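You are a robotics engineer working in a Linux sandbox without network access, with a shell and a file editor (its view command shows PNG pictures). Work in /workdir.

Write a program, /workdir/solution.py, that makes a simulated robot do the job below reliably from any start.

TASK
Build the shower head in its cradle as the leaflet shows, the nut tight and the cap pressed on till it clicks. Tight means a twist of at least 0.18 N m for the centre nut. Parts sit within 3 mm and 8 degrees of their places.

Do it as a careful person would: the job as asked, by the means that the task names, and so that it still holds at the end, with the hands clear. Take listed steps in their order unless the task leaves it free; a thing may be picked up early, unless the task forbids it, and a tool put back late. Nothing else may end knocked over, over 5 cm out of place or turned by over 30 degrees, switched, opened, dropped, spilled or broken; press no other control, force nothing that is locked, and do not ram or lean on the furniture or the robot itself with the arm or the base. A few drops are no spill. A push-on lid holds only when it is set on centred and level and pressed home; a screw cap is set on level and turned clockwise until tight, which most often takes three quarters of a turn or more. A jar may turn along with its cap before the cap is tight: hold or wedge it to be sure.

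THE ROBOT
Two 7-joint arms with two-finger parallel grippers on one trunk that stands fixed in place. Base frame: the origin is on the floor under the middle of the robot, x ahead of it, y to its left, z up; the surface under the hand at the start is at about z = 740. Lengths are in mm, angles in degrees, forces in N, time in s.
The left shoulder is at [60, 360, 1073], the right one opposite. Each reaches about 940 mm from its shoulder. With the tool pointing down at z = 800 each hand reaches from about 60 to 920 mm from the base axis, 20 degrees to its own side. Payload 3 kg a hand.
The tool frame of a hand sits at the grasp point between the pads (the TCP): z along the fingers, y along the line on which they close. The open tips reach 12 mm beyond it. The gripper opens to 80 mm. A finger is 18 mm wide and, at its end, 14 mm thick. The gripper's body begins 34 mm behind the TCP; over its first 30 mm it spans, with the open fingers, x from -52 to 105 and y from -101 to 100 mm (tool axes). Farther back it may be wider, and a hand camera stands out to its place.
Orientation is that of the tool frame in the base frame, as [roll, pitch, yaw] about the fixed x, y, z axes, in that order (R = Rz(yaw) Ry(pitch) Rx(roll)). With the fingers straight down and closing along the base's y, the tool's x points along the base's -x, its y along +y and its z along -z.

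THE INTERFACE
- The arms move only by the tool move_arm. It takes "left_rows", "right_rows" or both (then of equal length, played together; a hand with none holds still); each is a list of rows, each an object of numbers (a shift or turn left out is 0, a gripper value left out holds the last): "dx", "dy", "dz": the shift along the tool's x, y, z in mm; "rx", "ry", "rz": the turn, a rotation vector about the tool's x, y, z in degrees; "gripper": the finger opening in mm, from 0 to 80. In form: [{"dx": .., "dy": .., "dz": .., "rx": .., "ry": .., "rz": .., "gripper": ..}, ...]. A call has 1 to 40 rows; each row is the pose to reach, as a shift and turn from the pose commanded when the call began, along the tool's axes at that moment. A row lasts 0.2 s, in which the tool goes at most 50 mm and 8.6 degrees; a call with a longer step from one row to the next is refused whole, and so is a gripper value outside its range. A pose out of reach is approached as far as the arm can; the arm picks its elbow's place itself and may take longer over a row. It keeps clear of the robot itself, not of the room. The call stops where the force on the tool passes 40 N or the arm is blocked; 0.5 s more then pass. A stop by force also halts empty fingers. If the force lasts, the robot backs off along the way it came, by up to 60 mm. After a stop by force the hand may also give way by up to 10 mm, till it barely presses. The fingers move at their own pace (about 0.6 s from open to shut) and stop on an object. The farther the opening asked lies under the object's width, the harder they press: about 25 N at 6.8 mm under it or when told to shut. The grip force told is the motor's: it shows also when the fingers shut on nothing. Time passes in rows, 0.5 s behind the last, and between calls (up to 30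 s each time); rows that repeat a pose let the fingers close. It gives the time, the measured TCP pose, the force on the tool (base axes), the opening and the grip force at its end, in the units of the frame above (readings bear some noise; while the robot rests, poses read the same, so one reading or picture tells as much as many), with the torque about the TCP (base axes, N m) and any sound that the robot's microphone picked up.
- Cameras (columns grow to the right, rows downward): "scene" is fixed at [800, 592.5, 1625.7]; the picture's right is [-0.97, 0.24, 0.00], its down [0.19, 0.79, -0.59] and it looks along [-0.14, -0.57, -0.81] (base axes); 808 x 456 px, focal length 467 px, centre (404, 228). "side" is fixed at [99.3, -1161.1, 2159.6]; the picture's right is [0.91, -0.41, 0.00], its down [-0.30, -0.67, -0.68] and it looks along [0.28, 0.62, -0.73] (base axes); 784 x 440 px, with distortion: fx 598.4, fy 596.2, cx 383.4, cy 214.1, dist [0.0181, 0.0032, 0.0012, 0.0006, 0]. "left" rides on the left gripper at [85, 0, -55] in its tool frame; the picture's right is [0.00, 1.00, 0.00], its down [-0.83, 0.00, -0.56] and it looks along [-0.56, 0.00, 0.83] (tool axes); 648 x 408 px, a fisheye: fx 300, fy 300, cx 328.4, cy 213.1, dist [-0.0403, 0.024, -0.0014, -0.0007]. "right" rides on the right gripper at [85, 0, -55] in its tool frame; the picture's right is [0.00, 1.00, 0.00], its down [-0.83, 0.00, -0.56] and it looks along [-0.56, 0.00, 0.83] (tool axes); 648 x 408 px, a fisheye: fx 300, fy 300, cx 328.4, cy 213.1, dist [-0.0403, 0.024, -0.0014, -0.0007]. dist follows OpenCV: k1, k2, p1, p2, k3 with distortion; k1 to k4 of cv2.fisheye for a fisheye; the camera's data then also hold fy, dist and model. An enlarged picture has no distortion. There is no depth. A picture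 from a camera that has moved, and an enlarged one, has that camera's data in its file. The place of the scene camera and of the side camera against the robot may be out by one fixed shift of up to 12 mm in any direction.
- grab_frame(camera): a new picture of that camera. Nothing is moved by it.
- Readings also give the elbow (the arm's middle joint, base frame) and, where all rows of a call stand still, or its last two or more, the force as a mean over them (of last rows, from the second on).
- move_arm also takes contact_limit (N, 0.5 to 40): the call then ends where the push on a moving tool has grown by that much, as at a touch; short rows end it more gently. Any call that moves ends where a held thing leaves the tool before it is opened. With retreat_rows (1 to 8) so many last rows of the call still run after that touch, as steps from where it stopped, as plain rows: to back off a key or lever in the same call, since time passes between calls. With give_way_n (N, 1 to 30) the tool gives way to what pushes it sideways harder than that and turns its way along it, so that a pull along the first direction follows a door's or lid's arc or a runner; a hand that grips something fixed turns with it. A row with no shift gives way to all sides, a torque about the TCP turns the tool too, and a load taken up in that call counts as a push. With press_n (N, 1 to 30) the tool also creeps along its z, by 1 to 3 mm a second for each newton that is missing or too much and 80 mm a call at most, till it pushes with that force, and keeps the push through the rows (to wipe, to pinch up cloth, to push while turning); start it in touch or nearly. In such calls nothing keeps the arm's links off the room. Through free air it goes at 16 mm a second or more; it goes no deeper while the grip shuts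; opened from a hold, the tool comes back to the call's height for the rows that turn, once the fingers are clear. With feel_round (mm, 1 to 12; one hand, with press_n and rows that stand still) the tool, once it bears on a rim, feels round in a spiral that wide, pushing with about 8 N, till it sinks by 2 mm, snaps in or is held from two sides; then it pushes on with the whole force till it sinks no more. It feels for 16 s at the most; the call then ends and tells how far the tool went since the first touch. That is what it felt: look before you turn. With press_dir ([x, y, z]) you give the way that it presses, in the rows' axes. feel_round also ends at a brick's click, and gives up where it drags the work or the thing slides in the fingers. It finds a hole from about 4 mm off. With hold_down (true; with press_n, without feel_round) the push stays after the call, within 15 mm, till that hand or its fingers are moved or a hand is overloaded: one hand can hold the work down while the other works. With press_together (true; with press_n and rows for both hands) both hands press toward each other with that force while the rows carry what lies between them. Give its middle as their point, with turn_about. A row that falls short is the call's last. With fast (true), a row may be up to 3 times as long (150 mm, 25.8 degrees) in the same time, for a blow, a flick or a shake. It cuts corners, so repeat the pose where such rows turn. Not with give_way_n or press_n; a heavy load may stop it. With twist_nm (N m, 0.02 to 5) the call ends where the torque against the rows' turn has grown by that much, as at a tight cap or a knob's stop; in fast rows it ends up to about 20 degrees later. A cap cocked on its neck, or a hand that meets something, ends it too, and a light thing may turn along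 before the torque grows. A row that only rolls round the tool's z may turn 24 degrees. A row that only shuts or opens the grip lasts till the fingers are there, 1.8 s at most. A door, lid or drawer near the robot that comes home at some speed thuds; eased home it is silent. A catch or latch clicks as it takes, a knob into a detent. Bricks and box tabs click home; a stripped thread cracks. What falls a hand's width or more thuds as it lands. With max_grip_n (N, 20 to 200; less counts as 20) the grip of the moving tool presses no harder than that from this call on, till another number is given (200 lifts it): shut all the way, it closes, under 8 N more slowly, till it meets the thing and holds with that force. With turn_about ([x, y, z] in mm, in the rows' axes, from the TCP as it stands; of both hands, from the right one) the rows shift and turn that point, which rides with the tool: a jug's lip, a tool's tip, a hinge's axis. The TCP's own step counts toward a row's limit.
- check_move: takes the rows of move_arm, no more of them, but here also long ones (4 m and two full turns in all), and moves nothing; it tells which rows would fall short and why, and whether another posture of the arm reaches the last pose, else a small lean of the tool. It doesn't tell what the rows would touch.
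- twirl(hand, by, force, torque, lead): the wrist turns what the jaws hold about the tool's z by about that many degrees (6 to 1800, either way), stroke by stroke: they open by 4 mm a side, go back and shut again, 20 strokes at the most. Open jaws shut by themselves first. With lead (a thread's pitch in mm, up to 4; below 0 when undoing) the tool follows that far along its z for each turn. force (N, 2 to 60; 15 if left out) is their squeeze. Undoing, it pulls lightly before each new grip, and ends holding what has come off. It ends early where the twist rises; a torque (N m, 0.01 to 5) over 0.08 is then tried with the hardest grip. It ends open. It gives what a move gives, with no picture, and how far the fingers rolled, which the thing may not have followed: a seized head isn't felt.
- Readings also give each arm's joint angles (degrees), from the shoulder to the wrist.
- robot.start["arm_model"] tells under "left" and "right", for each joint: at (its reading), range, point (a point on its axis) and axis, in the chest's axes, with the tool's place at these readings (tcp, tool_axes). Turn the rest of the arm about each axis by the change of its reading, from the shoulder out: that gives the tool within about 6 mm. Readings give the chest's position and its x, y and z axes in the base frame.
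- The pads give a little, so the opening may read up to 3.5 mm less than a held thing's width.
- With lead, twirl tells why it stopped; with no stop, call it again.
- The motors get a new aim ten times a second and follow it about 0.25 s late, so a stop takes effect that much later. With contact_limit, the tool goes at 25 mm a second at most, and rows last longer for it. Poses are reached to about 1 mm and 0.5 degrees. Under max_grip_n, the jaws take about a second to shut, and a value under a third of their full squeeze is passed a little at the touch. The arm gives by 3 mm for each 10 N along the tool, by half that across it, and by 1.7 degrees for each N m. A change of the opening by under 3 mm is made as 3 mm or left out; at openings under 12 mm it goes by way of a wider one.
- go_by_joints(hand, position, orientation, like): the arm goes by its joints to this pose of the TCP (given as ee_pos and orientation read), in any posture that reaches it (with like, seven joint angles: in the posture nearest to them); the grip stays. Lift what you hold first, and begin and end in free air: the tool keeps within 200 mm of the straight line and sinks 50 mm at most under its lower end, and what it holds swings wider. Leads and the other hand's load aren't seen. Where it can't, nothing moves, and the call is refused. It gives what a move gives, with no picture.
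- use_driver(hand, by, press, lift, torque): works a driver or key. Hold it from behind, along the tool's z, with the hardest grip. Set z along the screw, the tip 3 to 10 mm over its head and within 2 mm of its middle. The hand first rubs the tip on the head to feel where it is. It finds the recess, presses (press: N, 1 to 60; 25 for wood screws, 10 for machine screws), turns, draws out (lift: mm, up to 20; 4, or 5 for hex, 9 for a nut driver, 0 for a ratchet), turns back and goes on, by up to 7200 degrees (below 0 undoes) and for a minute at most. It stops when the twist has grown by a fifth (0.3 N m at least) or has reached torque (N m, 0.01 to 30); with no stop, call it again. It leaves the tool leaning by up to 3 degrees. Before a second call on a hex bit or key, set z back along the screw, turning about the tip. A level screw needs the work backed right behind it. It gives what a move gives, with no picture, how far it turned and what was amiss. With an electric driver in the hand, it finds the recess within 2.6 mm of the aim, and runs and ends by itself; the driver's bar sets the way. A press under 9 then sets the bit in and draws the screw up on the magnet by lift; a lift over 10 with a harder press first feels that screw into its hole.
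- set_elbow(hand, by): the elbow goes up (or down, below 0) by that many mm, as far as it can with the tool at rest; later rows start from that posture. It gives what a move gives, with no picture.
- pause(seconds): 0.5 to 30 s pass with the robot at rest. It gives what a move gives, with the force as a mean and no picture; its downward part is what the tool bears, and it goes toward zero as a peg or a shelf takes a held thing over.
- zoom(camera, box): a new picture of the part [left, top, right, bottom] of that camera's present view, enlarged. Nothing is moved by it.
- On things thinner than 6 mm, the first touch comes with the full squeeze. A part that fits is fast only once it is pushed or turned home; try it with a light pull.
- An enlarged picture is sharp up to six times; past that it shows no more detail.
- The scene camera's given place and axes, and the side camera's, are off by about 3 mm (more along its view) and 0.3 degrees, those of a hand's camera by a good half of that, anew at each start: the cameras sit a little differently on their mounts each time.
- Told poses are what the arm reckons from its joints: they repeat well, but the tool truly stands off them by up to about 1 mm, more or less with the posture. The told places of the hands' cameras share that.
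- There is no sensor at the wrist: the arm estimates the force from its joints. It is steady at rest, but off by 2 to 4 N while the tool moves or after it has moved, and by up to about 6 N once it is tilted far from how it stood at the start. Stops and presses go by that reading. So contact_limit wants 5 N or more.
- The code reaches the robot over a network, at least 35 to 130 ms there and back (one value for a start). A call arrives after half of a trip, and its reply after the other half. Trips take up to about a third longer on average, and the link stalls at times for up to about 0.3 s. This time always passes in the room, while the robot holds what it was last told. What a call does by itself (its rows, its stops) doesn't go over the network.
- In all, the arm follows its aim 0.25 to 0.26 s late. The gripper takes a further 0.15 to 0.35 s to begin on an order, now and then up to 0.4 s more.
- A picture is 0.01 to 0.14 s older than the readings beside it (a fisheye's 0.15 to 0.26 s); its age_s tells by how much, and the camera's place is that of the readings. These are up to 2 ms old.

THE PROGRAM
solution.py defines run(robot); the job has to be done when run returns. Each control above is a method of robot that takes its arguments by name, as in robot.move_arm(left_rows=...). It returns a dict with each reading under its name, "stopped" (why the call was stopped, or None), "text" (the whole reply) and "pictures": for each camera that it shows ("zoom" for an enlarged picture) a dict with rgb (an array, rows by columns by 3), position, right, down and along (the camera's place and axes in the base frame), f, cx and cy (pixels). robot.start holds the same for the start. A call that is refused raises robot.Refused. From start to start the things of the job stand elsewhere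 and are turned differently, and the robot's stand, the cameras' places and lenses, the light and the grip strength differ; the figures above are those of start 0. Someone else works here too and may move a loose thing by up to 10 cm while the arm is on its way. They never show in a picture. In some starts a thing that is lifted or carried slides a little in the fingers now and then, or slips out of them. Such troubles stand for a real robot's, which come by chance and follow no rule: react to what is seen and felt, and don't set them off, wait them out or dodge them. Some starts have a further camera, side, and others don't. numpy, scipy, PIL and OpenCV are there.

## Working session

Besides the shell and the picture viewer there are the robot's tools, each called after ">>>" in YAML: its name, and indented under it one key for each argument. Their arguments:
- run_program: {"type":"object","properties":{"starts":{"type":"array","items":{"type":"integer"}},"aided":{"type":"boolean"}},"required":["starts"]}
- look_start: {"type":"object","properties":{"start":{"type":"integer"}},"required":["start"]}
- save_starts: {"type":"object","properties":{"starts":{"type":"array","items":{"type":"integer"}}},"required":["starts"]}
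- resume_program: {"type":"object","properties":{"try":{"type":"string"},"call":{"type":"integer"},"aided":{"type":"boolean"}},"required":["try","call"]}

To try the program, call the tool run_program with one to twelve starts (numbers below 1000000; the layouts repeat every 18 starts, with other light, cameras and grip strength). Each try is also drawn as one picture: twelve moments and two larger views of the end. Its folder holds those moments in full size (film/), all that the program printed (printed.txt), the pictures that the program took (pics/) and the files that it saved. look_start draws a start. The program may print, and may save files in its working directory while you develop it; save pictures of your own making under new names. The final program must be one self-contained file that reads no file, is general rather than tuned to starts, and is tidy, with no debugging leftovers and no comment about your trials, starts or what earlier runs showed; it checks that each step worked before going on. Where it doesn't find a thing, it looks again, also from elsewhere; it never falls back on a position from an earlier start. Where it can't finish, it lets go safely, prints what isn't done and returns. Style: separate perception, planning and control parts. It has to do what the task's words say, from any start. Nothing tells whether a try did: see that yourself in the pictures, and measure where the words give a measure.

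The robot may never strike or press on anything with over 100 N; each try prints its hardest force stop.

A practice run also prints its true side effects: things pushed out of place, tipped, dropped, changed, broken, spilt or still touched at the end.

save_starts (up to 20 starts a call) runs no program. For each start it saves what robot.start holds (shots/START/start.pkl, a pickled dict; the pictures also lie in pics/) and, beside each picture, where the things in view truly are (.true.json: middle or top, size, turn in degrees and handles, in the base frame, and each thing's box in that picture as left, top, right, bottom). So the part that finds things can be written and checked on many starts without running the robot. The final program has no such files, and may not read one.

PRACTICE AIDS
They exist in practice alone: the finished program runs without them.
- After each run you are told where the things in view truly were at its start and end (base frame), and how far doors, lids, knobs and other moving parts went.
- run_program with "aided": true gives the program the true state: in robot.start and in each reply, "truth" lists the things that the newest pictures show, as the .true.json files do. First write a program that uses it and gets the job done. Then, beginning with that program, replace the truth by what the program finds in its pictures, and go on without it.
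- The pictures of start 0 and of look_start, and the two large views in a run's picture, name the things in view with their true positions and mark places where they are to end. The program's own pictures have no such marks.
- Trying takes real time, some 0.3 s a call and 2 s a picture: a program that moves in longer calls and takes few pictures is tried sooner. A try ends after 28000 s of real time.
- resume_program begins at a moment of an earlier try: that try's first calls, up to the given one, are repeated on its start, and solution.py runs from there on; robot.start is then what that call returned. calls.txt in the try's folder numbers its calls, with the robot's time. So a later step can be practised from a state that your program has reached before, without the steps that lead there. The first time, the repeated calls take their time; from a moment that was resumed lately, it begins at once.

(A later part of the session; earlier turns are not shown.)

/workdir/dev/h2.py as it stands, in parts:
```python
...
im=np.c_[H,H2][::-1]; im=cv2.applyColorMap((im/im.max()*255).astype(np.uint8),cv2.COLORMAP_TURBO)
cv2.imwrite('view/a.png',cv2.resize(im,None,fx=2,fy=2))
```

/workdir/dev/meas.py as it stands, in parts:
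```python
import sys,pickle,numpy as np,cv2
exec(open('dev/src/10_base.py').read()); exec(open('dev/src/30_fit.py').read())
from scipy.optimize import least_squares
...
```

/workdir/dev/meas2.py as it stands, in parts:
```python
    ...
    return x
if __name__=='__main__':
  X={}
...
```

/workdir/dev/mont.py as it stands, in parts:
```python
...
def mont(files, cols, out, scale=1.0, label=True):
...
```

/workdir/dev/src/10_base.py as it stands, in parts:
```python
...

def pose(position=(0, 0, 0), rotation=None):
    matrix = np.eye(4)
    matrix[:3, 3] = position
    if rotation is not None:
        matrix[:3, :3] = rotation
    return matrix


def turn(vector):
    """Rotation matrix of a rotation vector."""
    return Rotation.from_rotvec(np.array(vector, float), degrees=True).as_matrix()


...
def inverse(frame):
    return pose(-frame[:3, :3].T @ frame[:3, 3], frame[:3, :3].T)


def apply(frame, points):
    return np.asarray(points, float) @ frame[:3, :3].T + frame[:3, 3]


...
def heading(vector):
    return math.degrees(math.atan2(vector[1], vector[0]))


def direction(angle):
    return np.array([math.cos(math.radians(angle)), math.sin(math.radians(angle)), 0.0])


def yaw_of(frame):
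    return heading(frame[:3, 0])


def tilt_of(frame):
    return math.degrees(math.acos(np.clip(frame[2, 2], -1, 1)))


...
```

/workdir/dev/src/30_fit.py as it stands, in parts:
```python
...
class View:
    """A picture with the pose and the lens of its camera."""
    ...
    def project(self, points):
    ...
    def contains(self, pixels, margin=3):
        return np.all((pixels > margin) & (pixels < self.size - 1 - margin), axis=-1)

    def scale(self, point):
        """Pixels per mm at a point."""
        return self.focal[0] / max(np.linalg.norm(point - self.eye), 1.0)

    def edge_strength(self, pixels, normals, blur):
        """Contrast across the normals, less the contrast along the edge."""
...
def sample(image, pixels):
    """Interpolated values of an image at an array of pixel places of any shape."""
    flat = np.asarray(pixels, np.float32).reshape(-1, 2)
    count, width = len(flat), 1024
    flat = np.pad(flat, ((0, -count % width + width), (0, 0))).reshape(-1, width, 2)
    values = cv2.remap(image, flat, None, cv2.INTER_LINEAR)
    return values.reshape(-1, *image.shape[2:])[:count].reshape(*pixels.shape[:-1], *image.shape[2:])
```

>>> run_program:
  starts: [12,13,14,15,16,17]

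```text
start 12: the program ran to its end; ended at 28 s after 19 calls; force stops 0; side effects: none; picture: runs/006_start12/film.png
truly, at the start (base frame, mm): white strainer middle [567.0, 55.0, 744.0], turned -84.0 degrees; flow limiter middle [634.0, 43.0, 744.0], turned 117.0 degrees; rubber seal middle [685.0, 195.0, 753.0], turned -90.0 degrees; pod carrier middle [865.0, 195.0, 757.0], turned -90.0 degrees; rain pod middle [880.0, -48.0, 750.0], turned 8.0 degrees; mist pod middle [578.0, -408.0, 750.0], turned 105.0 degrees; rain pod middle [662.0, -157.0, 750.0], turned 143.0 degrees; mist pod middle [725.0, -401.0, 750.0], turned -136.0 degrees; rain pod middle [633.0, -100.0, 750.0], turned 177.0 degrees; mist pod middle [482.0, -63.0, 750.0], turned 156.0 degrees; pulse turbine middle [746.0, -262.0, 745.0], turned -97.0 degrees; spray face middle [912.0, -304.0, 755.0], turned 20.0 degrees; centre nut middle [838.0, 430.0, 746.0], turned -2.0 degrees; trim cap middle [569.0, 394.0, 748.0], turned 126.0 degrees; shower housing middle [750.0, 0.0, 796.0], turned -90.0 degrees
truly, at the end (base frame, mm): white strainer middle [567.0, 55.0, 744.0], turned -84.0 degrees; flow limiter middle [634.0, 43.0, 744.0], turned 117.0 degrees; rubber seal middle [685.0, 195.0, 753.0], turned -90.0 degrees; pod carrier middle [865.0, 195.0, 757.0], turned -90.0 degrees; rain pod middle [880.0, -48.0, 750.0], turned 8.0 degrees; mist pod middle [578.0, -408.0, 750.0], turned 105.0 degrees; rain pod middle [662.0, -157.0, 750.0], turned 143.0 degrees; mist pod middle [725.0, -401.0, 750.0], turned -136.0 degrees; rain pod middle [633.0, -100.0, 750.0], turned 177.0 degrees; mist pod middle [482.0, -63.0, 750.0], turned 156.0 degrees; pulse turbine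 middle [746.0, -262.0, 745.0], turned -97.0 degrees; spray face middle [912.0, -304.0, 755.0], turned 20.0 degrees; centre nut middle [838.0, 430.0, 746.0], turned -2.0 degrees; trim cap middle [569.0, 394.0, 748.0], turned 126.0 degrees

start 13: the program ran to its end; ended at 28 s after 19 calls; force stops 0; side effects: none; picture: runs/006_start13/film.png
truly, at the start (base frame, mm): white strainer middle [782.0, 20.0, 744.0], turned -132.0 degrees; flow limiter middle [497.0, 93.0, 744.0], turned -111.0 degrees; rubber seal middle [585.0, 245.0, 753.0], turned -90.0 degrees; pod carrier middle [765.0, 245.0, 757.0], turned -90.0 degrees; rain pod middle [517.0, -19.0, 750.0], turned -93.0 degrees; mist pod middle [821.0, -64.0, 750.0], turned 99.0 degrees; rain pod middle [643.0, -162.0, 750.0], turned -35.0 degrees; mist pod middle [802.0, 96.0, 750.0], turned 95.0 degrees; rain pod middle [588.0, -217.0, 750.0], turned 161.0 degrees; mist pod middle [387.0, -6.0, 750.0], turned 118.0 degrees; pulse turbine middle [505.0, -252.0, 745.0], turned 41.0 degrees; spray face middle [858.0, -305.0, 750.0], turned 91.0 degrees; centre nut middle [531.0, 406.0, 746.0], turned -20.0 degrees; trim cap middle [650.0, 376.0, 748.0], turned 46.0 degrees; shower housing middle [650.0, 50.0, 796.0], turned -90.0 degrees
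truly, at the end (base frame, mm): white strainer middle [782.0, 20.0, 744.0], turned -132.0 degrees; flow limiter middle [497.0, 93.0, 744.0], turned -111.0 degrees; rubber seal middle [585.0, 245.0, 753.0], turned -90.0 degrees; pod carrier middle [765.0, 245.0, 757.0], turned -90.0 degrees; rain pod middle [517.0, -19.0, 750.0], turned -93.0 degrees; mist pod middle [821.0, -64.0, 750.0], turned 99.0 degrees; rain pod middle [643.0, -162.0, 750.0], turned -35.0 degrees; mist pod middle [802.0, 96.0, 750.0], turned 95.0 degrees; rain pod middle [588.0, -217.0, 750.0], turned 161.0 degrees; mist pod middle [387.0, -6.0, 750.0], turned 118.0 degrees; pulse turbine middle [505.0, -252.0, 745.0], turned 41.0 degrees; spray face middle [858.0, -305.0, 750.0], turned 91.0 degrees; centre nut middle [531.0, 406.0, 746.0], turned -20.0 degrees; trim cap middle [650.0, 376.0, 748.0], turned 46.0 degrees

start 14: the program ran to its end; ended at 27 s after 19 calls; force stops 0; side effects: none; picture: runs/006_start14/film.png
truly, at the start (base frame, mm): white strainer middle [474.0, 78.0, 744.0], turned 1.0 degrees; flow limiter middle [411.0, 39.0, 744.0], turned -79.0 degrees; rubber seal middle [585.0, 295.0, 753.0], turned -90.0 degrees; pod carrier middle [765.0, 295.0, 757.0], turned -90.0 degrees; rain pod middle [648.0, -21.0, 750.0], turned 115.0 degrees; mist pod middle [565.0, -62.0, 750.0], turned 112.0 degrees; rain pod middle [586.0, -138.0, 750.0], turned 117.0 degrees; mist pod middle [579.0, -199.0, 750.0], turned -111.0 degrees; rain pod middle [653.0, -275.0, 750.0], turned 96.0 degrees; mist pod middle [477.0, -225.0, 750.0], turned -57.0 degrees; pulse turbine middle [658.0, -127.0, 745.0], turned 37.0 degrees; spray face middle [796.0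, -156.0, 755.0], turned 95.0 degrees; centre nut middle [704.0, 425.0, 746.0], turned -167.0 degrees; trim cap middle [814.0, 460.0, 748.0], turned -125.0 degrees; shower housing middle [650.0, 100.0, 796.0], turned -90.0 degrees
truly, at the end (base frame, mm): white strainer middle [474.0, 78.0, 744.0], turned 1.0 degrees; flow limiter middle [411.0, 39.0, 744.0], turned -79.0 degrees; rubber seal middle [585.0, 295.0, 753.0], turned -90.0 degrees; pod carrier middle [765.0, 295.0, 757.0], turned -90.0 degrees; rain pod middle [648.0, -21.0, 750.0], turned 115.0 degrees; mist pod middle [565.0, -62.0, 750.0], turned 112.0 degrees; rain pod middle [586.0, -138.0, 750.0], turned 117.0 degrees; mist pod middle [579.0, -199.0, 750.0], turned -111.0 degrees; rain pod middle [653.0, -275.0, 750.0], turned 96.0 degrees; mist pod middle [477.0, -225.0, 750.0], turned -57.0 degrees; pulse turbine middle [658.0, -127.0, 745.0], turned 37.0 degrees; spray face middle [796.0, -156.0, 755.0], turned 95.0 degrees; centre nut middle [704.0, 425.0, 746.0], turned -167.0 degrees; trim cap middle [814.0, 460.0, 748.0], turned -125.0 degrees

start 15: the program ran to its end; ended at 29 s after 19 calls; force stops 0; side effects: none; picture: runs/006_start15/film.png
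truly, at the start (base frame, mm): white strainer middle [845.0, -405.0, 744.0], turned -15.0 degrees; flow limiter middle [491.0, -6.0, 744.0], turned 3.0 degrees; rubber seal middle [635.0, 95.0, 753.0], turned -90.0 degrees; pod carrier middle [536.0, 328.0, 747.0], turned -115.0 degrees; rain pod middle [564.0, -138.0, 750.0], turned -162.0 degrees; mist pod middle [825.0, -127.0, 750.0], turned -37.0 degrees; rain pod middle [556.0, -397.0, 750.0], turned -103.0 degrees; mist pod middle [444.0, -260.0, 750.0], turned -36.0 degrees; rain pod middle [674.0, -261.0, 750.0], turned -120.0 degrees; mist pod middle [647.0, -375.0, 750.0], turned 62.0 degrees; pulse turbine middle [700.0, -447.0, 745.0], turned 4.0 degrees; spray face middle [845.0, -485.0, 754.0], turned 124.0 degrees; centre nut middle [820.0, -38.0, 746.0], turned 30.0 degrees; trim cap middle [818.0, 280.0, 748.0], turned 164.0 degrees
truly, at the end (base frame, mm): white strainer middle [845.0, -405.0, 744.0], turned -15.0 degrees; flow limiter middle [491.0, -6.0, 744.0], turned 3.0 degrees; rubber seal middle [635.0, 95.0, 753.0], turned -90.0 degrees; pod carrier middle [536.0, 328.0, 747.0], turned -115.0 degrees; rain pod middle [564.0, -138.0, 750.0], turned -162.0 degrees; mist pod middle [825.0, -127.0, 750.0], turned -37.0 degrees; rain pod middle [556.0, -397.0, 750.0], turned -103.0 degrees; mist pod middle [444.0, -260.0, 750.0], turned -36.0 degrees; rain pod middle [674.0, -261.0, 750.0], turned -120.0 degrees; mist pod middle [647.0, -375.0, 750.0], turned 62.0 degrees; pulse turbine middle [700.0, -447.0, 745.0], turned 4.0 degrees; spray face middle [845.0, -485.0, 754.0], turned 124.0 degrees; centre nut middle [820.0, -38.0, 746.0], turned 30.0 degrees; trim cap middle [818.0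, 280.0, 748.0], turned 164.0 degrees

start 16: the program ran to its end; ended at 28 s after 19 calls; force stops 0; side effects: none; picture: runs/006_start16/film.png
truly, at the start (base frame, mm): white strainer middle [585.0, -294.0, 744.0], turned -76.0 degrees; flow limiter middle [858.0, 29.0, 744.0], turned -74.0 degrees; rubber seal middle [635.0, 145.0, 753.0], turned -90.0 degrees; pod carrier middle [828.0, 179.0, 757.0], turned 119.0 degrees; rain pod middle [402.0, -229.0, 750.0], turned 148.0 degrees; mist pod middle [831.0, -55.0, 750.0], turned -61.0 degrees; rain pod middle [689.0, -216.0, 750.0], turned -116.0 degrees; mist pod middle [560.0, 3.0, 750.0], turned 57.0 degrees; rain pod middle [793.0, -172.0, 750.0], turned 79.0 degrees; mist pod middle [564.0, -53.0, 750.0], turned -139.0 degrees; pulse turbine middle [592.0, -480.0, 745.0], turned -73.0 degrees; spray face middle [757.0, -491.0, 750.0], turned -29.0 degrees; centre nut middle [530.0, 299.0, 746.0], turned 19.0 degrees; trim cap middle [701.0, 340.0, 748.0], turned 139.0 degrees; shower housing middle [700.0, -50.0, 796.0], turned -90.0 degrees
truly, at the end (base frame, mm): white strainer middle [585.0, -294.0, 744.0], turned -76.0 degrees; flow limiter middle [858.0, 29.0, 744.0], turned -74.0 degrees; rubber seal middle [635.0, 145.0, 753.0], turned -90.0 degrees; pod carrier middle [828.0, 179.0, 757.0], turned 119.0 degrees; rain pod middle [402.0, -229.0, 750.0], turned 148.0 degrees; mist pod middle [831.0, -55.0, 750.0], turned -61.0 degrees; rain pod middle [689.0, -216.0, 750.0], turned -116.0 degrees; mist pod middle [560.0, 3.0, 750.0], turned 57.0 degrees; rain pod middle [793.0, -172.0, 750.0], turned 79.0 degrees; mist pod middle [564.0, -53.0, 750.0],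 turned -139.0 degrees; pulse turbine middle [592.0, -480.0, 745.0], turned -73.0 degrees; spray face middle [757.0, -491.0, 750.0], turned -29.0 degrees; centre nut middle [530.0, 299.0, 746.0], turned 19.0 degrees; trim cap middle [701.0, 340.0, 748.0], turned 139.0 degrees

start 17: the program ran to its end; ended at 29 s after 19 calls; force stops 0; side effects: none; picture: runs/006_start17/film.png
truly, at the start (base frame, mm): white strainer middle [604.0, -471.0, 744.0], turned 143.0 degrees; flow limiter middle [830.0, -23.0, 744.0], turned 65.0 degrees; rubber seal middle [635.0, 145.0, 753.0], turned -90.0 degrees; pod carrier middle [812.0, 127.0, 757.0], turned 2.0 degrees; rain pod middle [617.0, -368.0, 750.0], turned -22.0 degrees; mist pod middle [526.0, -356.0, 750.0], turned -82.0 degrees; rain pod middle [560.0, -284.0, 750.0], turned -65.0 degrees; mist pod middle [728.0, -342.0, 750.0], turned -2.0 degrees; rain pod middle [680.0, -405.0, 750.0], turned -33.0 degrees; mist pod middle [616.0, -175.0, 750.0], turned -142.0 degrees; pulse turbine middle [684.0, -231.0, 745.0], turned -50.0 degrees; spray face middle [869.0, -374.0, 750.0], turned 86.0 degrees; centre nut middle [639.0, 290.0, 746.0], turned -167.0 degrees; trim cap middle [740.0, 330.0, 748.0], turned 61.0 degrees; shower housing middle [700.0, -50.0, 796.0], turned -90.0 degrees
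truly, at the end (base frame, mm): white strainer middle [604.0, -471.0, 744.0], turned 143.0 degrees; flow limiter middle [830.0, -23.0, 744.0], turned 65.0 degrees; rubber seal middle [635.0, 145.0, 753.0], turned -90.0 degrees; pod carrier middle [812.0, 127.0, 757.0], turned 2.0 degrees; rain pod middle [617.0, -368.0, 750.0], turned -22.0 degrees; mist pod middle [526.0, -356.0, 750.0], turned -82.0 degrees; rain pod middle [560.0, -284.0, 750.0], turned -65.0 degrees; mist pod middle [728.0, -342.0, 750.0], turned -2.0 degrees; rain pod middle [680.0, -405.0, 750.0], turned -33.0 degrees; mist pod middle [616.0, -175.0, 750.0], turned -142.0 degrees; pulse turbine middle [684.0, -231.0, 745.0], turned -50.0 degrees; spray face middle [869.0, -374.0, 750.0], turned 86.0 degrees; centre nut middle [639.0, 290.0, 746.0], turned -167.0 degrees; trim cap middle [740.0, 330.0, 748.0], turned 61.0 degrees
```

```bash
cd /workdir; cat > dev/ortho.py <<'E'
import sys,pickle,glob,json,numpy as np,cv2
exec(open('dev/src/10_base.py').read()); exec(open('dev/src/30_fit.py').read())
sys.path.insert(0,'dev'); from mont import mont
def load(s):
    D=pickle.load(open(glob.glob(f'runs/00[56]_start{s}/survey.pkl')[0],'rb'))
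    for d in D:
        c=d['pic']; d['v']=View(c,pose(c['position'],np.array([c[k] for k in('right','down','along')]).T))
    return D
def ortho(D,z=748,res=1.5):
    X,Y=np.meshgrid(np.arange(1060,290,-res),np.arange(620,-620,-res),indexing='ij')
    P=np.stack([X,Y,0*X+z],-1); best=np.full(X.shape,1e9); out=np.zeros(X.shape+(3,),np.uint8)
    for d in D:
        v=d['v']; u=v.project(P); ok=v.contains(u)&(u[...,1]<275)&(np.linalg.norm(u-v.centre,axis=-1)<310)
        c=np.linalg.norm(P[...,:2]-v.eye[:2],axis=-1); m=ok&(c<best)
        out[m]=sample(v.rgb,u)[m]; best[m]=c[m]
    return out[...,::-1]
if __name__=='__main__':
    ims=[]
    for s in map(int,sys.argv[1:]):
        o=ortho(load(s)).copy(); cv2.putText(o,str(s),(5,25),0,.9,(0,255,255),2); ims.append(o)
    mont(ims,2,'view/a.png',0.85)
E
python3 dev/ortho.py 1 3 9 10 12 15
```

```text
(no output)
```

View /workdir/view/a.png

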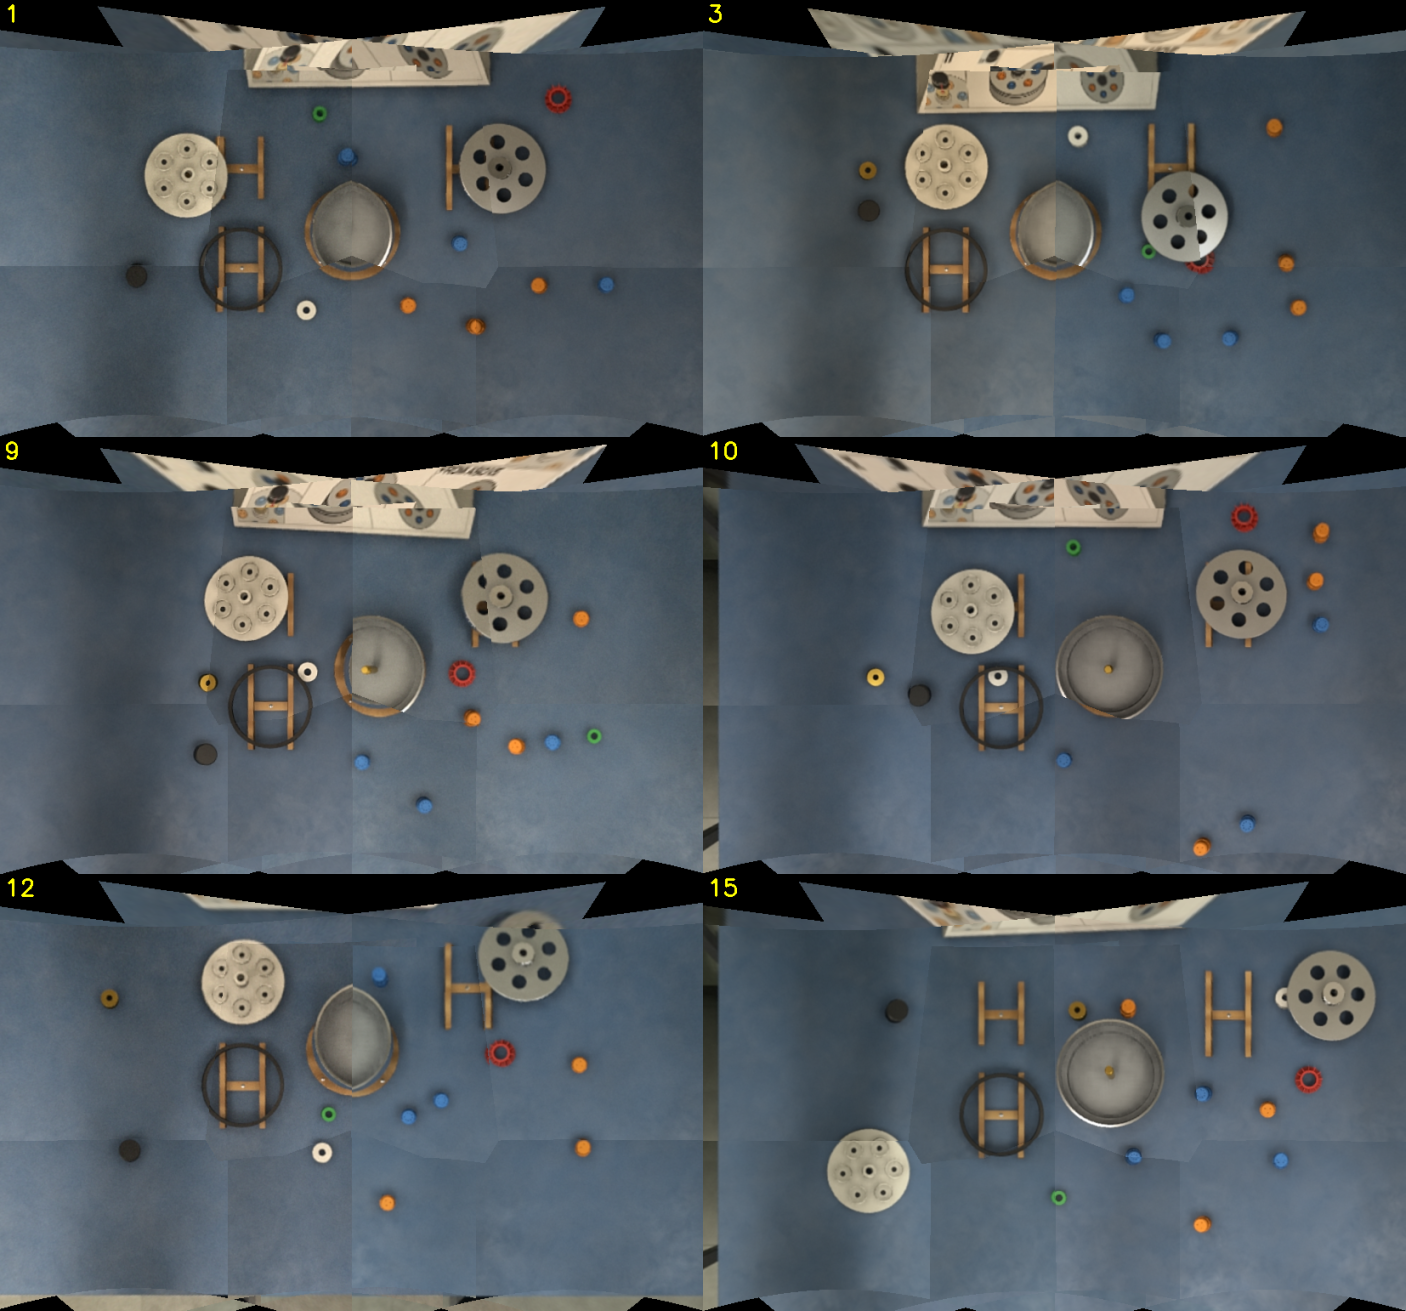

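```bash
cd /workdir; cat > dev/colstat.py <<'E'
exec(open('dev/ortho.py').read().split("if __name__")[0])
np.set_printoptions(precision=2,suppress=True,linewidth=170)
def truth(s):
    T={}
    for c in ['scene','left','right','side']:
        for t in json.load(open(f'shots/{s}/pics/000_{c}.true.json'))['things']: T[(t['name'],tuple(t['centre']))]=t
    T=list(T.values())
    if s==15: T.append(dict(name='shower housing',centre=[700,-100,796],foot_top_z=[745,846],tilt=0,yaw=-90))
    if s==1: T.append(dict(name='centre nut',centre=[750,300,746],foot_top_z=[740,752],tilt=0,yaw=-90))
    return T
def feat(rgb):
    l=np.log(rgb.astype(np.float32)+6)
    return np.stack([l.mean(-1),l[...,0]-l[...,1],l[...,2]-l[...,1]],-1)
if __name__=='__main__':
  RAD={'white strainer':(11,0),'flow limiter':(9.5,0),'rubber seal':(70,0),'pod carrier':(68,-11),'rain pod':(5,0),'mist pod':(5,0),'pulse turbine':(15,0),'spray face':(68,-10),'centre nut':(10,0),'trim cap':(8,0),'shower housing':(40,-57)}
  S={}
  a=np.linspace(0,6.28,24); U=np.c_[np.cos(a),np.sin(a),0*a]
  for s in range(18):
    T=truth(s)
    for d in load(s):
        v=d['v']; F=feat(cv2.GaussianBlur(v.rgb,(0,0),.7)); tab=np.median(F[30:270,130:520].reshape(-1,3),0)
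        S.setdefault('TABLEabs',[]).append(tab)
        h=[t for t in T if t['name']=='shower housing'][0]['centre']
        for t in T+[dict(name='wood',centre=[h[0]-65,h[1]+195+36,0],foot_top_z=[0,750])]:
            r,dz=RAD.get(t['name'],(2,0)); c=np.array([*t['centre'][:2],t['foot_top_z'][1]+dz])
            if np.linalg.norm(c[:2]-v.eye[:2])>260: continue
            u=v.project(c+r*U)
            if not (v.contains(u).all() and u[:,1].max()<270): continue
            S.setdefault(t['name'],[]).append(np.median(sample(F,u),0)-tab)
            if r<20:
                u=v.project(np.array([*c[:2],740])+42*U); S.setdefault('table',[]).append(np.median(sample(F,u),0)-tab)
  for k,x in S.items():
    x=np.array(x); print('%-15s'%k,len(x),*[np.percentile(x[:,i],[0,3,50,97,100]) for i in range(3)])
  pickle.dump(S,open('dev/col.pkl','wb'))
  im=np.zeros((520,1300,3),np.uint8)
  cols=dict(zip(S,np.random.RandomState(3).randint(70,255,(20,3)).tolist()))
  for k,x in S.items():
    if k=='TABLEabs': continue
    for p in x:
        cv2.circle(im,(int(250+p[1]*230),int(130-p[2]*230)),1,cols[k],-1); cv2.circle(im,(int(1000+p[0]*230),int(130-p[2]*230)),1,cols[k],-1)
    p=np.median(x,0); cv2.putText(im,k,(int(250+p[1]*230),int(130-p[2]*230)),0,.45,cols[k]);cv2.putText(im,k,(int(1000+p[0]*230),int(130-p[2]*230)),0,.45,cols[k])
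  cv2.imwrite('view/a.png',im)
E
python3 dev/colstat.py
```

```text
TABLEabs        144 [4.23 4.28 4.54 4.76 4.85] [-0.19 -0.18 -0.16 -0.1  -0.06] [0.03 0.05 0.12 0.18 0.19]
white strainer  44 [0.53 0.59 0.79 0.88 0.9 ] [0.14 0.15 0.18 0.2  0.2 ] [-0.24 -0.24 -0.23 -0.19 -0.14]
table           502 [-0.45 -0.31 -0.01  0.14  0.53] [-0.04 -0.03 -0.    0.1   0.21] [-0.28 -0.08  0.    0.02  0.04]
flow limiter    39 [-0.33 -0.32 -0.06  0.14  0.18] [-0.56 -0.56 -0.46 -0.31 -0.21] [-0.81 -0.78 -0.69 -0.58 -0.39]
rain pod        140 [-0.08 -0.05  0.12  0.22  0.26] [-0.41 -0.4  -0.34 -0.29 -0.26] [0.19 0.2  0.23 0.26 0.28]
pulse turbine   36 [-0.45 -0.35 -0.21  0.21  0.23] [0.62 0.63 1.1  1.2  1.2 ] [-0.32 -0.32 -0.28 -0.2  -0.2 ]
centre nut      37 [-0.35 -0.33 -0.03  0.6   0.86] [0.19 0.22 0.37 0.4  0.41] [-1.05 -1.04 -0.93 -0.32 -0.26]
mist pod        106 [-0.02  0.02  0.15  0.3   0.36] [0.53 0.59 0.65 0.68 0.69] [-1.23 -1.18 -1.06 -0.93 -0.85]
spray face      26 [0.24 0.25 0.34 0.62 0.75] [0.14 0.15 0.19 0.2  0.2 ] [-0.26 -0.26 -0.23 -0.19 -0.17]
shower housing  36 [0.17 0.2  0.34 0.43 0.44] [0.13 0.13 0.15 0.16 0.16] [-0.2  -0.2  -0.18 -0.17 -0.17]
rubber seal     37 [-0.9  -0.87 -0.62 -0.45 -0.38] [0.09 0.1  0.16 0.18 0.19] [-0.21 -0.2  -0.17 -0.12 -0.11]
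wood            67 [-0.1  -0.07  0.24  0.44  0.45] [0.27 0.32 0.39 0.43 0.44] [-0.59 -0.58 -0.52 -0.37 -0.27]
pod carrier     31 [0.48 0.52 0.67 0.81 0.83] [0.17 0.17 0.2  0.21 0.22] [-0.28 -0.27 -0.26 -0.23 -0.23]
trim cap        33 [-0.85 -0.84 -0.61 -0.28 -0.19] [0.15 0.15 0.17 0.19 0.19] [-0.24 -0.24 -0.2  -0.18 -0.18]
```

```bash
cd /workdir; cat > dev/src/20_models.py <<'E'


# --------------------------------------------------------------- part models

POD_CIRCLE = 46.0       # radius on which the six sockets and holes lie
FLOOR, LEDGE, RIM, SHOULDER, POST_TOP = 49.0, 61.0, 75.0, 94.8, 106.0
CARRIER_PLATE = 3.5     # thickness of the carrier under its sockets


@dataclass(eq=False)
class Model:
    """A part as a body of revolution; all figures are (radius, height)."""
    name: str
    profile: list                               # outline of the solid
    edges: list                                 # circles that show as edges
    walls: list = field(default_factory=list)   # (radius, low, high) silhouettes
    sixfold: list = field(default_factory=list)  # circles round each socket or hole
    grip: tuple = None                          # (radius, low, high) of the gripped wall

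    CELL = 0.2

    def __post_init__(self):
        corners = np.array(self.profile, float)
        self.radius, self.height = corners.max(axis=0)
        cells = np.round(corners / self.CELL).astype(np.int32)
        solid = np.zeros(cells.max(axis=0)[::-1] + 3, np.uint8)
        cv2.fillPoly(solid, [cells], 1)
        self._core = cv2.erode(solid, np.ones((5, 5), np.uint8)).astype(bool)
        self._tops = np.where(solid.any(axis=0),
                              (len(solid) - 1 - solid[::-1].argmax(axis=0)) * self.CELL, -np.inf)

    def encloses(self, points):
        """Which points of the part's frame lie well inside it."""
        column = (np.hypot(points[..., 0], points[..., 1]) / self.CELL).astype(int)
        row = np.floor(points[..., 2] / self.CELL).astype(int)
        rows, columns = self._core.shape
        return (row >= 0) & self._core[np.clip(row, 0, rows - 1), np.minimum(column, columns - 1)]

    def top(self, radius):
        """Height of the upper surface at these radii; minus infinity beside the part."""
        return self._tops[np.minimum((radius / self.CELL).astype(int), len(self._tops) - 1)]

    def outline(self, eye):
        """Points and tangents of the edges, for an eye given in the part's frame."""
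        circles = [(np.zeros(3), *edge) for edge in self.edges]
        circles += [(POD_CIRCLE * direction(angle), *edge)
                    for edge in self.sixfold for angle in range(0, 360, 60)]
        points, tangents = [], []
        for centre, radius, height in circles:
            count = int(np.clip(2.5 * radius, 20, 110)) if centre.any() else int(np.clip(4 * radius, 40, 110))
            angles = np.arange(count) * (2 * np.pi / count)
            out = np.stack([np.cos(angles), np.sin(angles), 0 * angles], axis=1)
            points.append(centre + radius * out + height * UP)
            tangents.append(np.cross(UP, out))
        distance = np.hypot(eye[0], eye[1])
        for radius, low, high in self.walls:
            if distance > 2 * radius:
                heights = np.arange(low + 0.7, high - 0.5, max(0.8, (high - low) / 24))
                for side in (-1, 1):
                    angle = heading(eye) + side * math.degrees(math.acos(radius / distance))
                    points.append(radius * direction(angle) + np.outer(heights, UP))
                    tangents.append(np.tile(UP, (len(heights), 1)))
        return np.concatenate(points), np.concatenate(tangents)


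def ring(inner, outer, height):
    return [(inner, 0), (outer, 0), (outer, height), (inner, height)]


def pod(name):
    return Model(name, [(0, 0), (14, 0), (14, 10), (11.8, 10), (11.8, 18), (10, 20), (0, 20)],
                 edges=[(14, 0.4), (14, 10), (11.8, 18), (10, 20)],
                 walls=[(14, 0, 10), (11.8, 11, 18)], grip=(11.8, 10.5, 18))


HOUSING = Model(
    "housing",
    [(0, 0), (82, 0), (82, 5), (66, 5), (66, 45), (78, 45), (78, RIM), (74.4, RIM), (74.4, LEDGE),
     (65.9, LEDGE), (65.9, FLOOR), (6, FLOOR), (6, SHOULDER), (4.8, SHOULDER), (4.8, 103.5),
     (4, POST_TOP), (0, POST_TOP)],
    edges=[(77.95, RIM - 0.35), (74.4, RIM), (65.9, LEDGE), (4, POST_TOP)],
    walls=[(6, FLOOR + 4, SHOULDER - 1)])
STRAINER = Model("strainer", ring(6.5, 17, 9), edges=[(6.5, 9), (17, 8.55), (17, 0.3), (6.5, 0)],
                 grip=(17, 0, 9))
LIMITER = Model("flow limiter", ring(6.5, 12.5, 8.5),
                edges=[(6.5, 8.5), (12.5, 8.1), (12.5, 0.3), (6.5, 0)],
                walls=[(12.5, 0, 8)], grip=(12.5, 0, 8.5))
SEAL = Model("seal", ring(66.4, 73.1, 5.6), edges=[(66.4, 5.6), (73.1, 5.1), (66.4, 0.2), (73.1, 0.4)],
             grip=(69.75, 0, 5.6))
CARRIER = Model(
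    "pod carrier", [(6.7, 0), (73.5, 0), (73.5, CARRIER_PLATE), (12, CARRIER_PLATE), (12, 14), (11, 15), (6.7, 15)],
    edges=[(73.5, 3.1), (73.5, 0.3), (6.7, 15), (12, 13.9)],
    sixfold=[(4.9, 3.7), (14.6, 7.9), (16.5, 7.4)], grip=(12, 4, 14))
RAIN_POD, MIST_POD = pod("rain pod"), pod("mist pod")
TURBINE = Model("turbine", [(12.5, 0), (24, 0), (24, 1.2), (16.5, 1.2), (16.5, 9.3), (12.5, 9.3)],
                edges=[(12.5, 9.3), (16.5, 8.9), (24, 0.4), (12.5, 0)], grip=(24, 0, 8.5))
FACE = Model(
    "spray face", [(74.5, 0), (78, 0), (78, 10), (19, 10), (19, 18.5), (18, 19.7), (6.7, 19.7), (6.7, 7), (74.5, 7)],
    edges=[(78, 8.8), (77.3, 10), (6.7, 19.7), (19, 18.5), (18, 19.7)],
    sixfold=[(12.6, 10)], grip=(19, 10, 18.5))
NUT = Model("centre nut", ring(5.4, 15, 12), edges=[(5.4, 12), (15, 11.5), (15, 0.4)], grip=(15, 0, 12))
CAP = Model("trim cap", [(15.3, 0), (19, 0), (19, 14), (16.9, 16), (0, 16), (0, 13), (15.3, 13)],
            edges=[(19, 14), (16.9, 16), (18.7, 0.3)], walls=[(18.7, 0, 10)], grip=(19, 0, 14))


@dataclass(eq=False)
class Thing:
    model: Model
    pose: np.ndarray

    @property
    def middle(self):
        return apply(self.pose, UP * self.model.height / 2)

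    def encloses(self, points):
        return self.model.encloses(apply(inverse(self.pose), points))


@dataclass
class Gripper:
    """Fingers and palm at a tool pose, as far as they hide things from the camera."""
    pose: np.ndarray
    opening: float

    def encloses(self, points):
        x, y, z = np.moveaxis(apply(inverse(self.pose), points), -1, 0)
        out = np.abs(y) - self.opening / 2
        finger = (np.abs(x) < 11) & (z < 13) & (out > -1.2) & (out < np.clip(10 - z, 15.5, 29))
        return finger | ((np.abs(x) < 33) & (z < -33))
E
cat >> dev/src/30_fit.py <<'E'


def visible_outline(view, thing, blockers):
    """The edge points and tangents of a thing that nothing hides, in its own frame."""
    points, tangents = thing.model.outline(apply(inverse(thing.pose), view.eye))
    places = apply(thing.pose, points)
    seen = view.contains(view.project(places), margin=6)
    rays = view.eye - places[seen]
    rays /= np.linalg.norm(rays, axis=1, keepdims=True)
    steps = np.concatenate([np.arange(0.8, 20, 0.8), np.arange(20, 170, 1.6)])
    steps = steps[steps < np.linalg.norm(view.eye - thing.middle) - 10]
    paths = places[seen, None] + steps[:, None] * rays[:, None]
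    hidden = np.zeros(len(paths), bool)
    for blocker in [thing, *blockers]:
        hidden |= blocker.encloses(paths).any(axis=1)
    seen[seen] = ~hidden
    return points[seen], tangents[seen]


@dataclass
class Fit:
    pose: np.ndarray
    support: float      # share of the visible outline that lies on edges of the picture
    count: int          # number of visible outline points


class EdgeFit:
    """Finds the pose of a thing by laying its outline on the edges of a picture.

    `spread` is the doubt about the guess: shifts along and turns about `axes`.
    """
    BLURS = np.array([1.0, 1.5, 2.3, 3.5, 5.5, 8.0])
    FAINT = 0.004       # weakest contrast that counts as an edge

    def __init__(self, view, thing, spread, blockers=(), axes=np.eye(3)):
        self.view, self.thing, self.blockers, self.axes = view, thing, blockers, axes
        self.spread = np.maximum(np.array(spread, float), 1e-3)
        self.scale = view.scale(thing.middle)

    def solve(self):
        change = np.zeros(6)
        for improve in (self._search, self._polish):
            moved = Thing(self.thing.model, self._poses(change[None])[0])
            self.points, self.tangents = visible_outline(self.view, moved, self.blockers)
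            if len(self.points) < 15:
                return Fit(self.thing.pose, 0.0, 0)
            change = improve(change)
        tolerance = max(1.3, 0.22 * self.scale)
        offsets, strengths, _ = self._nearest_edges(change, 2.5 * tolerance)
        support = np.mean((np.abs(offsets) < tolerance) & (strengths > self.FAINT))
        return Fit(self._poses(change[None])[0], float(support), len(self.points))

    def _poses(self, changes):
        changes = changes * self.spread
        turns = turn(changes[:, 3:] @ self.axes.T)
        middle, guess = self.thing.middle, self.thing.pose
        poses = np.tile(np.eye(4), (len(changes), 1, 1))
        poses[:, :3, :3] = turns @ guess[:3, :3]
        poses[:, :3, 3] = middle + changes[:, :3] @ self.axes.T + turns @ (guess[:3, 3] - middle)
        return poses

    def _pixels(self, changes, points):
        poses = self._poses(changes)
        return self.view.project(points @ poses[:, :3, :3].transpose(0, 2, 1) + poses[:, None, :3, 3])

    def _normals(self, change):
        along = (self._pixels(change[None], self.points + 0.05 * self.tangents)
                 - self._pixels(change[None], self.points))[0]
        along /= np.linalg.norm(along, axis=1, keepdims=True) + 1e-12
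        return along[:, ::-1] * [1, -1]

    def _search(self, mean):
        """Cross-entropy search, from a blurred picture to a sharp one."""
        random = np.random.default_rng(0)
        covariance = np.eye(6)
        chosen = slice(None, None, max(1, len(self.points) // 220))
        for stage in range(14):
            changes = random.multivariate_normal(mean, covariance, 900 if stage == 0 else 260)
            changes[0] = mean
            pixels, normals = self._pixels(changes, self.points[chosen]), self._normals(mean)[chosen]
            scatter = np.sqrt(np.mean(np.sum((pixels - pixels[0]) * normals, axis=-1) ** 2))
            if scatter < 0.6:
                break
            blur = self.BLURS[np.abs(self.BLURS - scatter / 3.5).argmin()]
            strength = self.view.edge_strength(pixels, normals, blur)
            scores = np.mean(strength / (strength + 0.02), axis=1) - 0.002 * np.sum(changes ** 2, axis=1)
            best = changes[np.argsort(-scores)[:24]]
            weights = np.log(25 / np.arange(1, 25))
            mean = np.average(best, axis=0, weights=weights)
            covariance = 0.8 * np.cov(best.T, aweights=weights) + 0.2 * covariance
        return mean

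    def _nearest_edges(self, change, reach):
        pixels, normals = self._pixels(change[None], self.points)[0], self._normals(change)
        steps = np.linspace(-reach, reach, 2 * int(4 * reach) + 1)
        strength = self.view.edge_strength(pixels[:, None] + steps[:, None] * normals[:, None],
                                           normals[:, None], 1.0)
        strength = ndimage.gaussian_filter1d(strength, 1.5, axis=1, mode="nearest")
        peaks = np.zeros_like(strength)
        inner = strength[:, 1:-1]
        peaks[:, 1:-1] = inner * ((inner >= strength[:, :-2]) & (inner > strength[:, 2:]))
        best = np.argmax(peaks * np.exp(-2 * (steps / reach) ** 2), axis=1)
        return steps[best], peaks[np.arange(len(best)), best], normals

    def _polish(self, change):
        """Gauss-Newton steps toward the nearest edges."""
        noise = max(0.7, 0.1 * self.scale)
        for reach in noise * np.array([5, 4, 3, 3, 3]):
            offsets, strengths, normals = self._nearest_edges(change, reach)
            pixels = self._pixels(np.vstack([change, change + 1e-3 * np.eye(6)]), self.points)
            slopes = np.sum((pixels[1:] - pixels[0]) * normals, axis=-1).T / 1e-3
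            weights = strengths ** 2 / (strengths ** 2 + (2 * self.FAINT) ** 2)
            weights = weights / (noise ** 2 + offsets ** 2) * min(1.0, 40 / len(offsets))
            change = change + np.linalg.solve(slopes.T @ (weights[:, None] * slopes) + np.eye(6),
                                              slopes.T @ (weights * offsets) - change)
        return change
E
cat > dev/tfit.py <<'E'
import sys,pickle,time,numpy as np,cv2
for f in('10_base','20_models','30_fit'): exec(open(f'dev/src/{f}.py').read())
sys.path.insert(0,'dev'); from mont import mont
np.set_printoptions(precision=2,suppress=True,linewidth=170)
D=pickle.load(open('runs/004_start0/geo.pkl','rb')); X=pickle.load(open('dev/cal2.pkl','rb'))
def frame(d,e):
    c=d['pic']; M=np.array([c[k] for k in('right','down','along')]).T
    return pose(d['p']+d['R']@([85,0,-55]+e[:3]),M@turn(e[3:6]))
M=dict(housing=(HOUSING,740,0),strainer=(STRAINER,740,0),limiter=(LIMITER,740,0),turbine=(TURBINE,740,0),pod=(RAIN_POD,740,0),face=(FACE,740,16),nut=(NUT,740,0),seal=(SEAL,750,0),carrier=(CARRIER,750,26),cap=(CAP,740,0))
rs=np.random.RandomState(0)
for d in D:
    if d['tag'] not in M: continue
    m,z,yaw=M[d['tag']]; v=View(d['pic'],frame(d,X[d['hand']])); out=[]; t=time.time()
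    for k in range(5):
        big=m.radius>50 and m is not HOUSING
        sp=np.array([3,3,4,4,4,3] if big else [3,3,1.5,.3,.3,0] if m is not HOUSING else [4,4,4,.3,.3,0])
        e=rs.randn(6)*sp*.8
        th=Thing(m,pose(np.array([*d['P'][:2],z])+e[:3],turn(e[3:])@turn([0,0,yaw])))
        f=EdgeFit(v,th,sp,[Gripper(pose(d['p'],d['R']),80)]).solve()
        out.append([*(f.pose[:3,3]-[*d['P'][:2],z]),tilt_of(f.pose),yaw_of(f.pose),f.support])
    out=np.array(out); print('%-9s'%d['tag'],np.median(out,0),np.ptp(out,axis=0),f.count,round((time.time()-t)/5,2))
E
python3 dev/tfit.py
```

```text
housing   [ 0.27 -1.22 -0.31  0.03  0.    0.95] [0.11 0.11 0.06 0.08 0.   0.  ] 418 0.16
housing   [ 0.39 -0.91 -0.16  0.16 -0.    0.94] [0.06 0.15 0.07 0.11 0.   0.01] 418 0.14
housing   [ 0.37 -1.39 -0.82  0.18  0.    0.95] [0.1  0.16 0.07 0.1  0.   0.  ] 418 0.14
housing   [ 0.11 -0.75 -0.31  0.25  0.    0.92] [0.13 0.13 0.05 0.07 0.   0.01] 418 0.13
housing   [ 0.75 -1.68 -0.68  0.12  0.    0.93] [0.14 0.03 0.05 0.05 0.   0.  ] 415 0.13
housing   [ 0.24 -1.06 -0.49  0.14  0.    0.92] [0.19 0.14 0.07 0.14 0.   0.01] 418 0.12
housing   [ 0.32 -0.95 -0.59  0.07 -0.    0.91] [0.21 0.3  0.2  0.17 0.   0.01] 418 0.13
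strainer  [-0.04 -0.79 -0.57  0.17  0.    0.87] [0.12 0.04 0.12 0.18 0.   0.01] 155 0.07
strainer  [-0.28 -0.47 -0.08  0.32 -0.    0.96] [0.03 0.06 0.03 0.11 0.   0.08] 153 0.07
limiter   [-1.21 -0.89  0.13  0.12 -0.    0.88] [0.15 0.04 0.13 0.27 0.   0.05] 149 0.08
limiter   [-0.32 -0.98  0.21  0.18 -0.    0.94] [0.04 0.09 0.07 0.46 0.   0.04] 138 0.07
turbine   [-1.39 -0.87  0.13  0.26  0.    0.77] [0.22 0.06 0.19 0.29 0.   0.03] 197 0.08
turbine   [-0.98 -0.67  0.69  0.23 -0.    0.84] [0.04 0.01 0.14 0.37 0.   0.01] 252 0.09
pod       [ 0.03 -1.22 -0.25  0.18  0.    0.89] [0.2  0.06 0.1  0.23 0.   0.01] 191 0.09
pod       [-0.17 -1.17 -0.29  0.16  0.    0.91] [0.03 0.04 0.06 0.16 0.   0.01] 163 0.09
face      [-0.56 -0.82 -0.24  0.19 16.03  0.87] [0.02 0.   0.03 0.02 0.02 0.01] 531 0.11
face      [-0.59 -0.2  -0.13  0.18 16.11  0.88] [0.01 0.01 0.04 0.04 0.02 0.  ] 484 0.1
housing   [-0.23 -0.89  0.32  0.07 -0.    0.92] [0.14 0.17 0.07 0.11 0.   0.  ] 418 0.14
housing   [-0.28 -0.94  0.16  0.07  0.    0.89] [0.14 0.13 0.05 0.13 0.   0.  ] 418 0.14
housing   [-0.34 -0.75  0.17  0.1  -0.    0.91] [0.16 0.11 0.07 0.11 0.   0.01] 418 0.14
housing   [-1.   -0.7   0.15  0.04 -0.    0.9 ] [0.09 0.13 0.04 0.06 0.   0.01] 418 0.14
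housing   [-0.4  -0.88  0.22  0.09 -0.    0.92] [0.08 0.12 0.03 0.08 0.   0.01] 414 0.13
housing   [-0.4  -0.73  0.01  0.17  0.    0.89] [0.23 0.33 0.08 0.18 0.   0.02] 418 0.13
housing   [-0.19 -0.85 -0.04  0.13  0.    0.92] [0.23 0.33 0.22 0.11 0.   0.01] 418 0.14
nut       [-0.92 -0.09  0.3   0.19 -0.    0.95] [0.26 0.09 0.22 0.29 0.   0.02] 130 0.07
nut       [-0.6   0.14 -0.    0.31 -0.    0.9 ] [0.07 0.12 0.07 0.21 0.   0.02] 122 0.07
seal      [-0.62 -0.65  0.44  0.06 -0.27  0.96] [0.01 0.02 0.02 0.02 2.94 0.01] 336 0.13
seal      [ 0.06 -0.26  0.49  0.19  0.75  1.  ] [0.03 0.05 0.04 0.15 5.51 0.01] 330 0.12
carrier   [-0.57 -1.16  0.39  0.1  26.51  0.93] [0.04 0.   0.05 0.03 0.01 0.  ] 816 0.13
carrier   [-0.42 -1.31  0.53  0.07 26.47  0.96] [0.   0.01 0.01 0.03 0.01 0.  ] 780 0.12
cap       [-0.64 -1.03  0.78  0.19 -0.    0.83] [0.42 0.07 0.36 0.38 0.   0.12] 171 0.08
cap       [-0.11 -0.72  0.22  0.31  0.    0.8 ] [0.14 0.08 0.12 0.47 0.   0.03] 143 0.07
```

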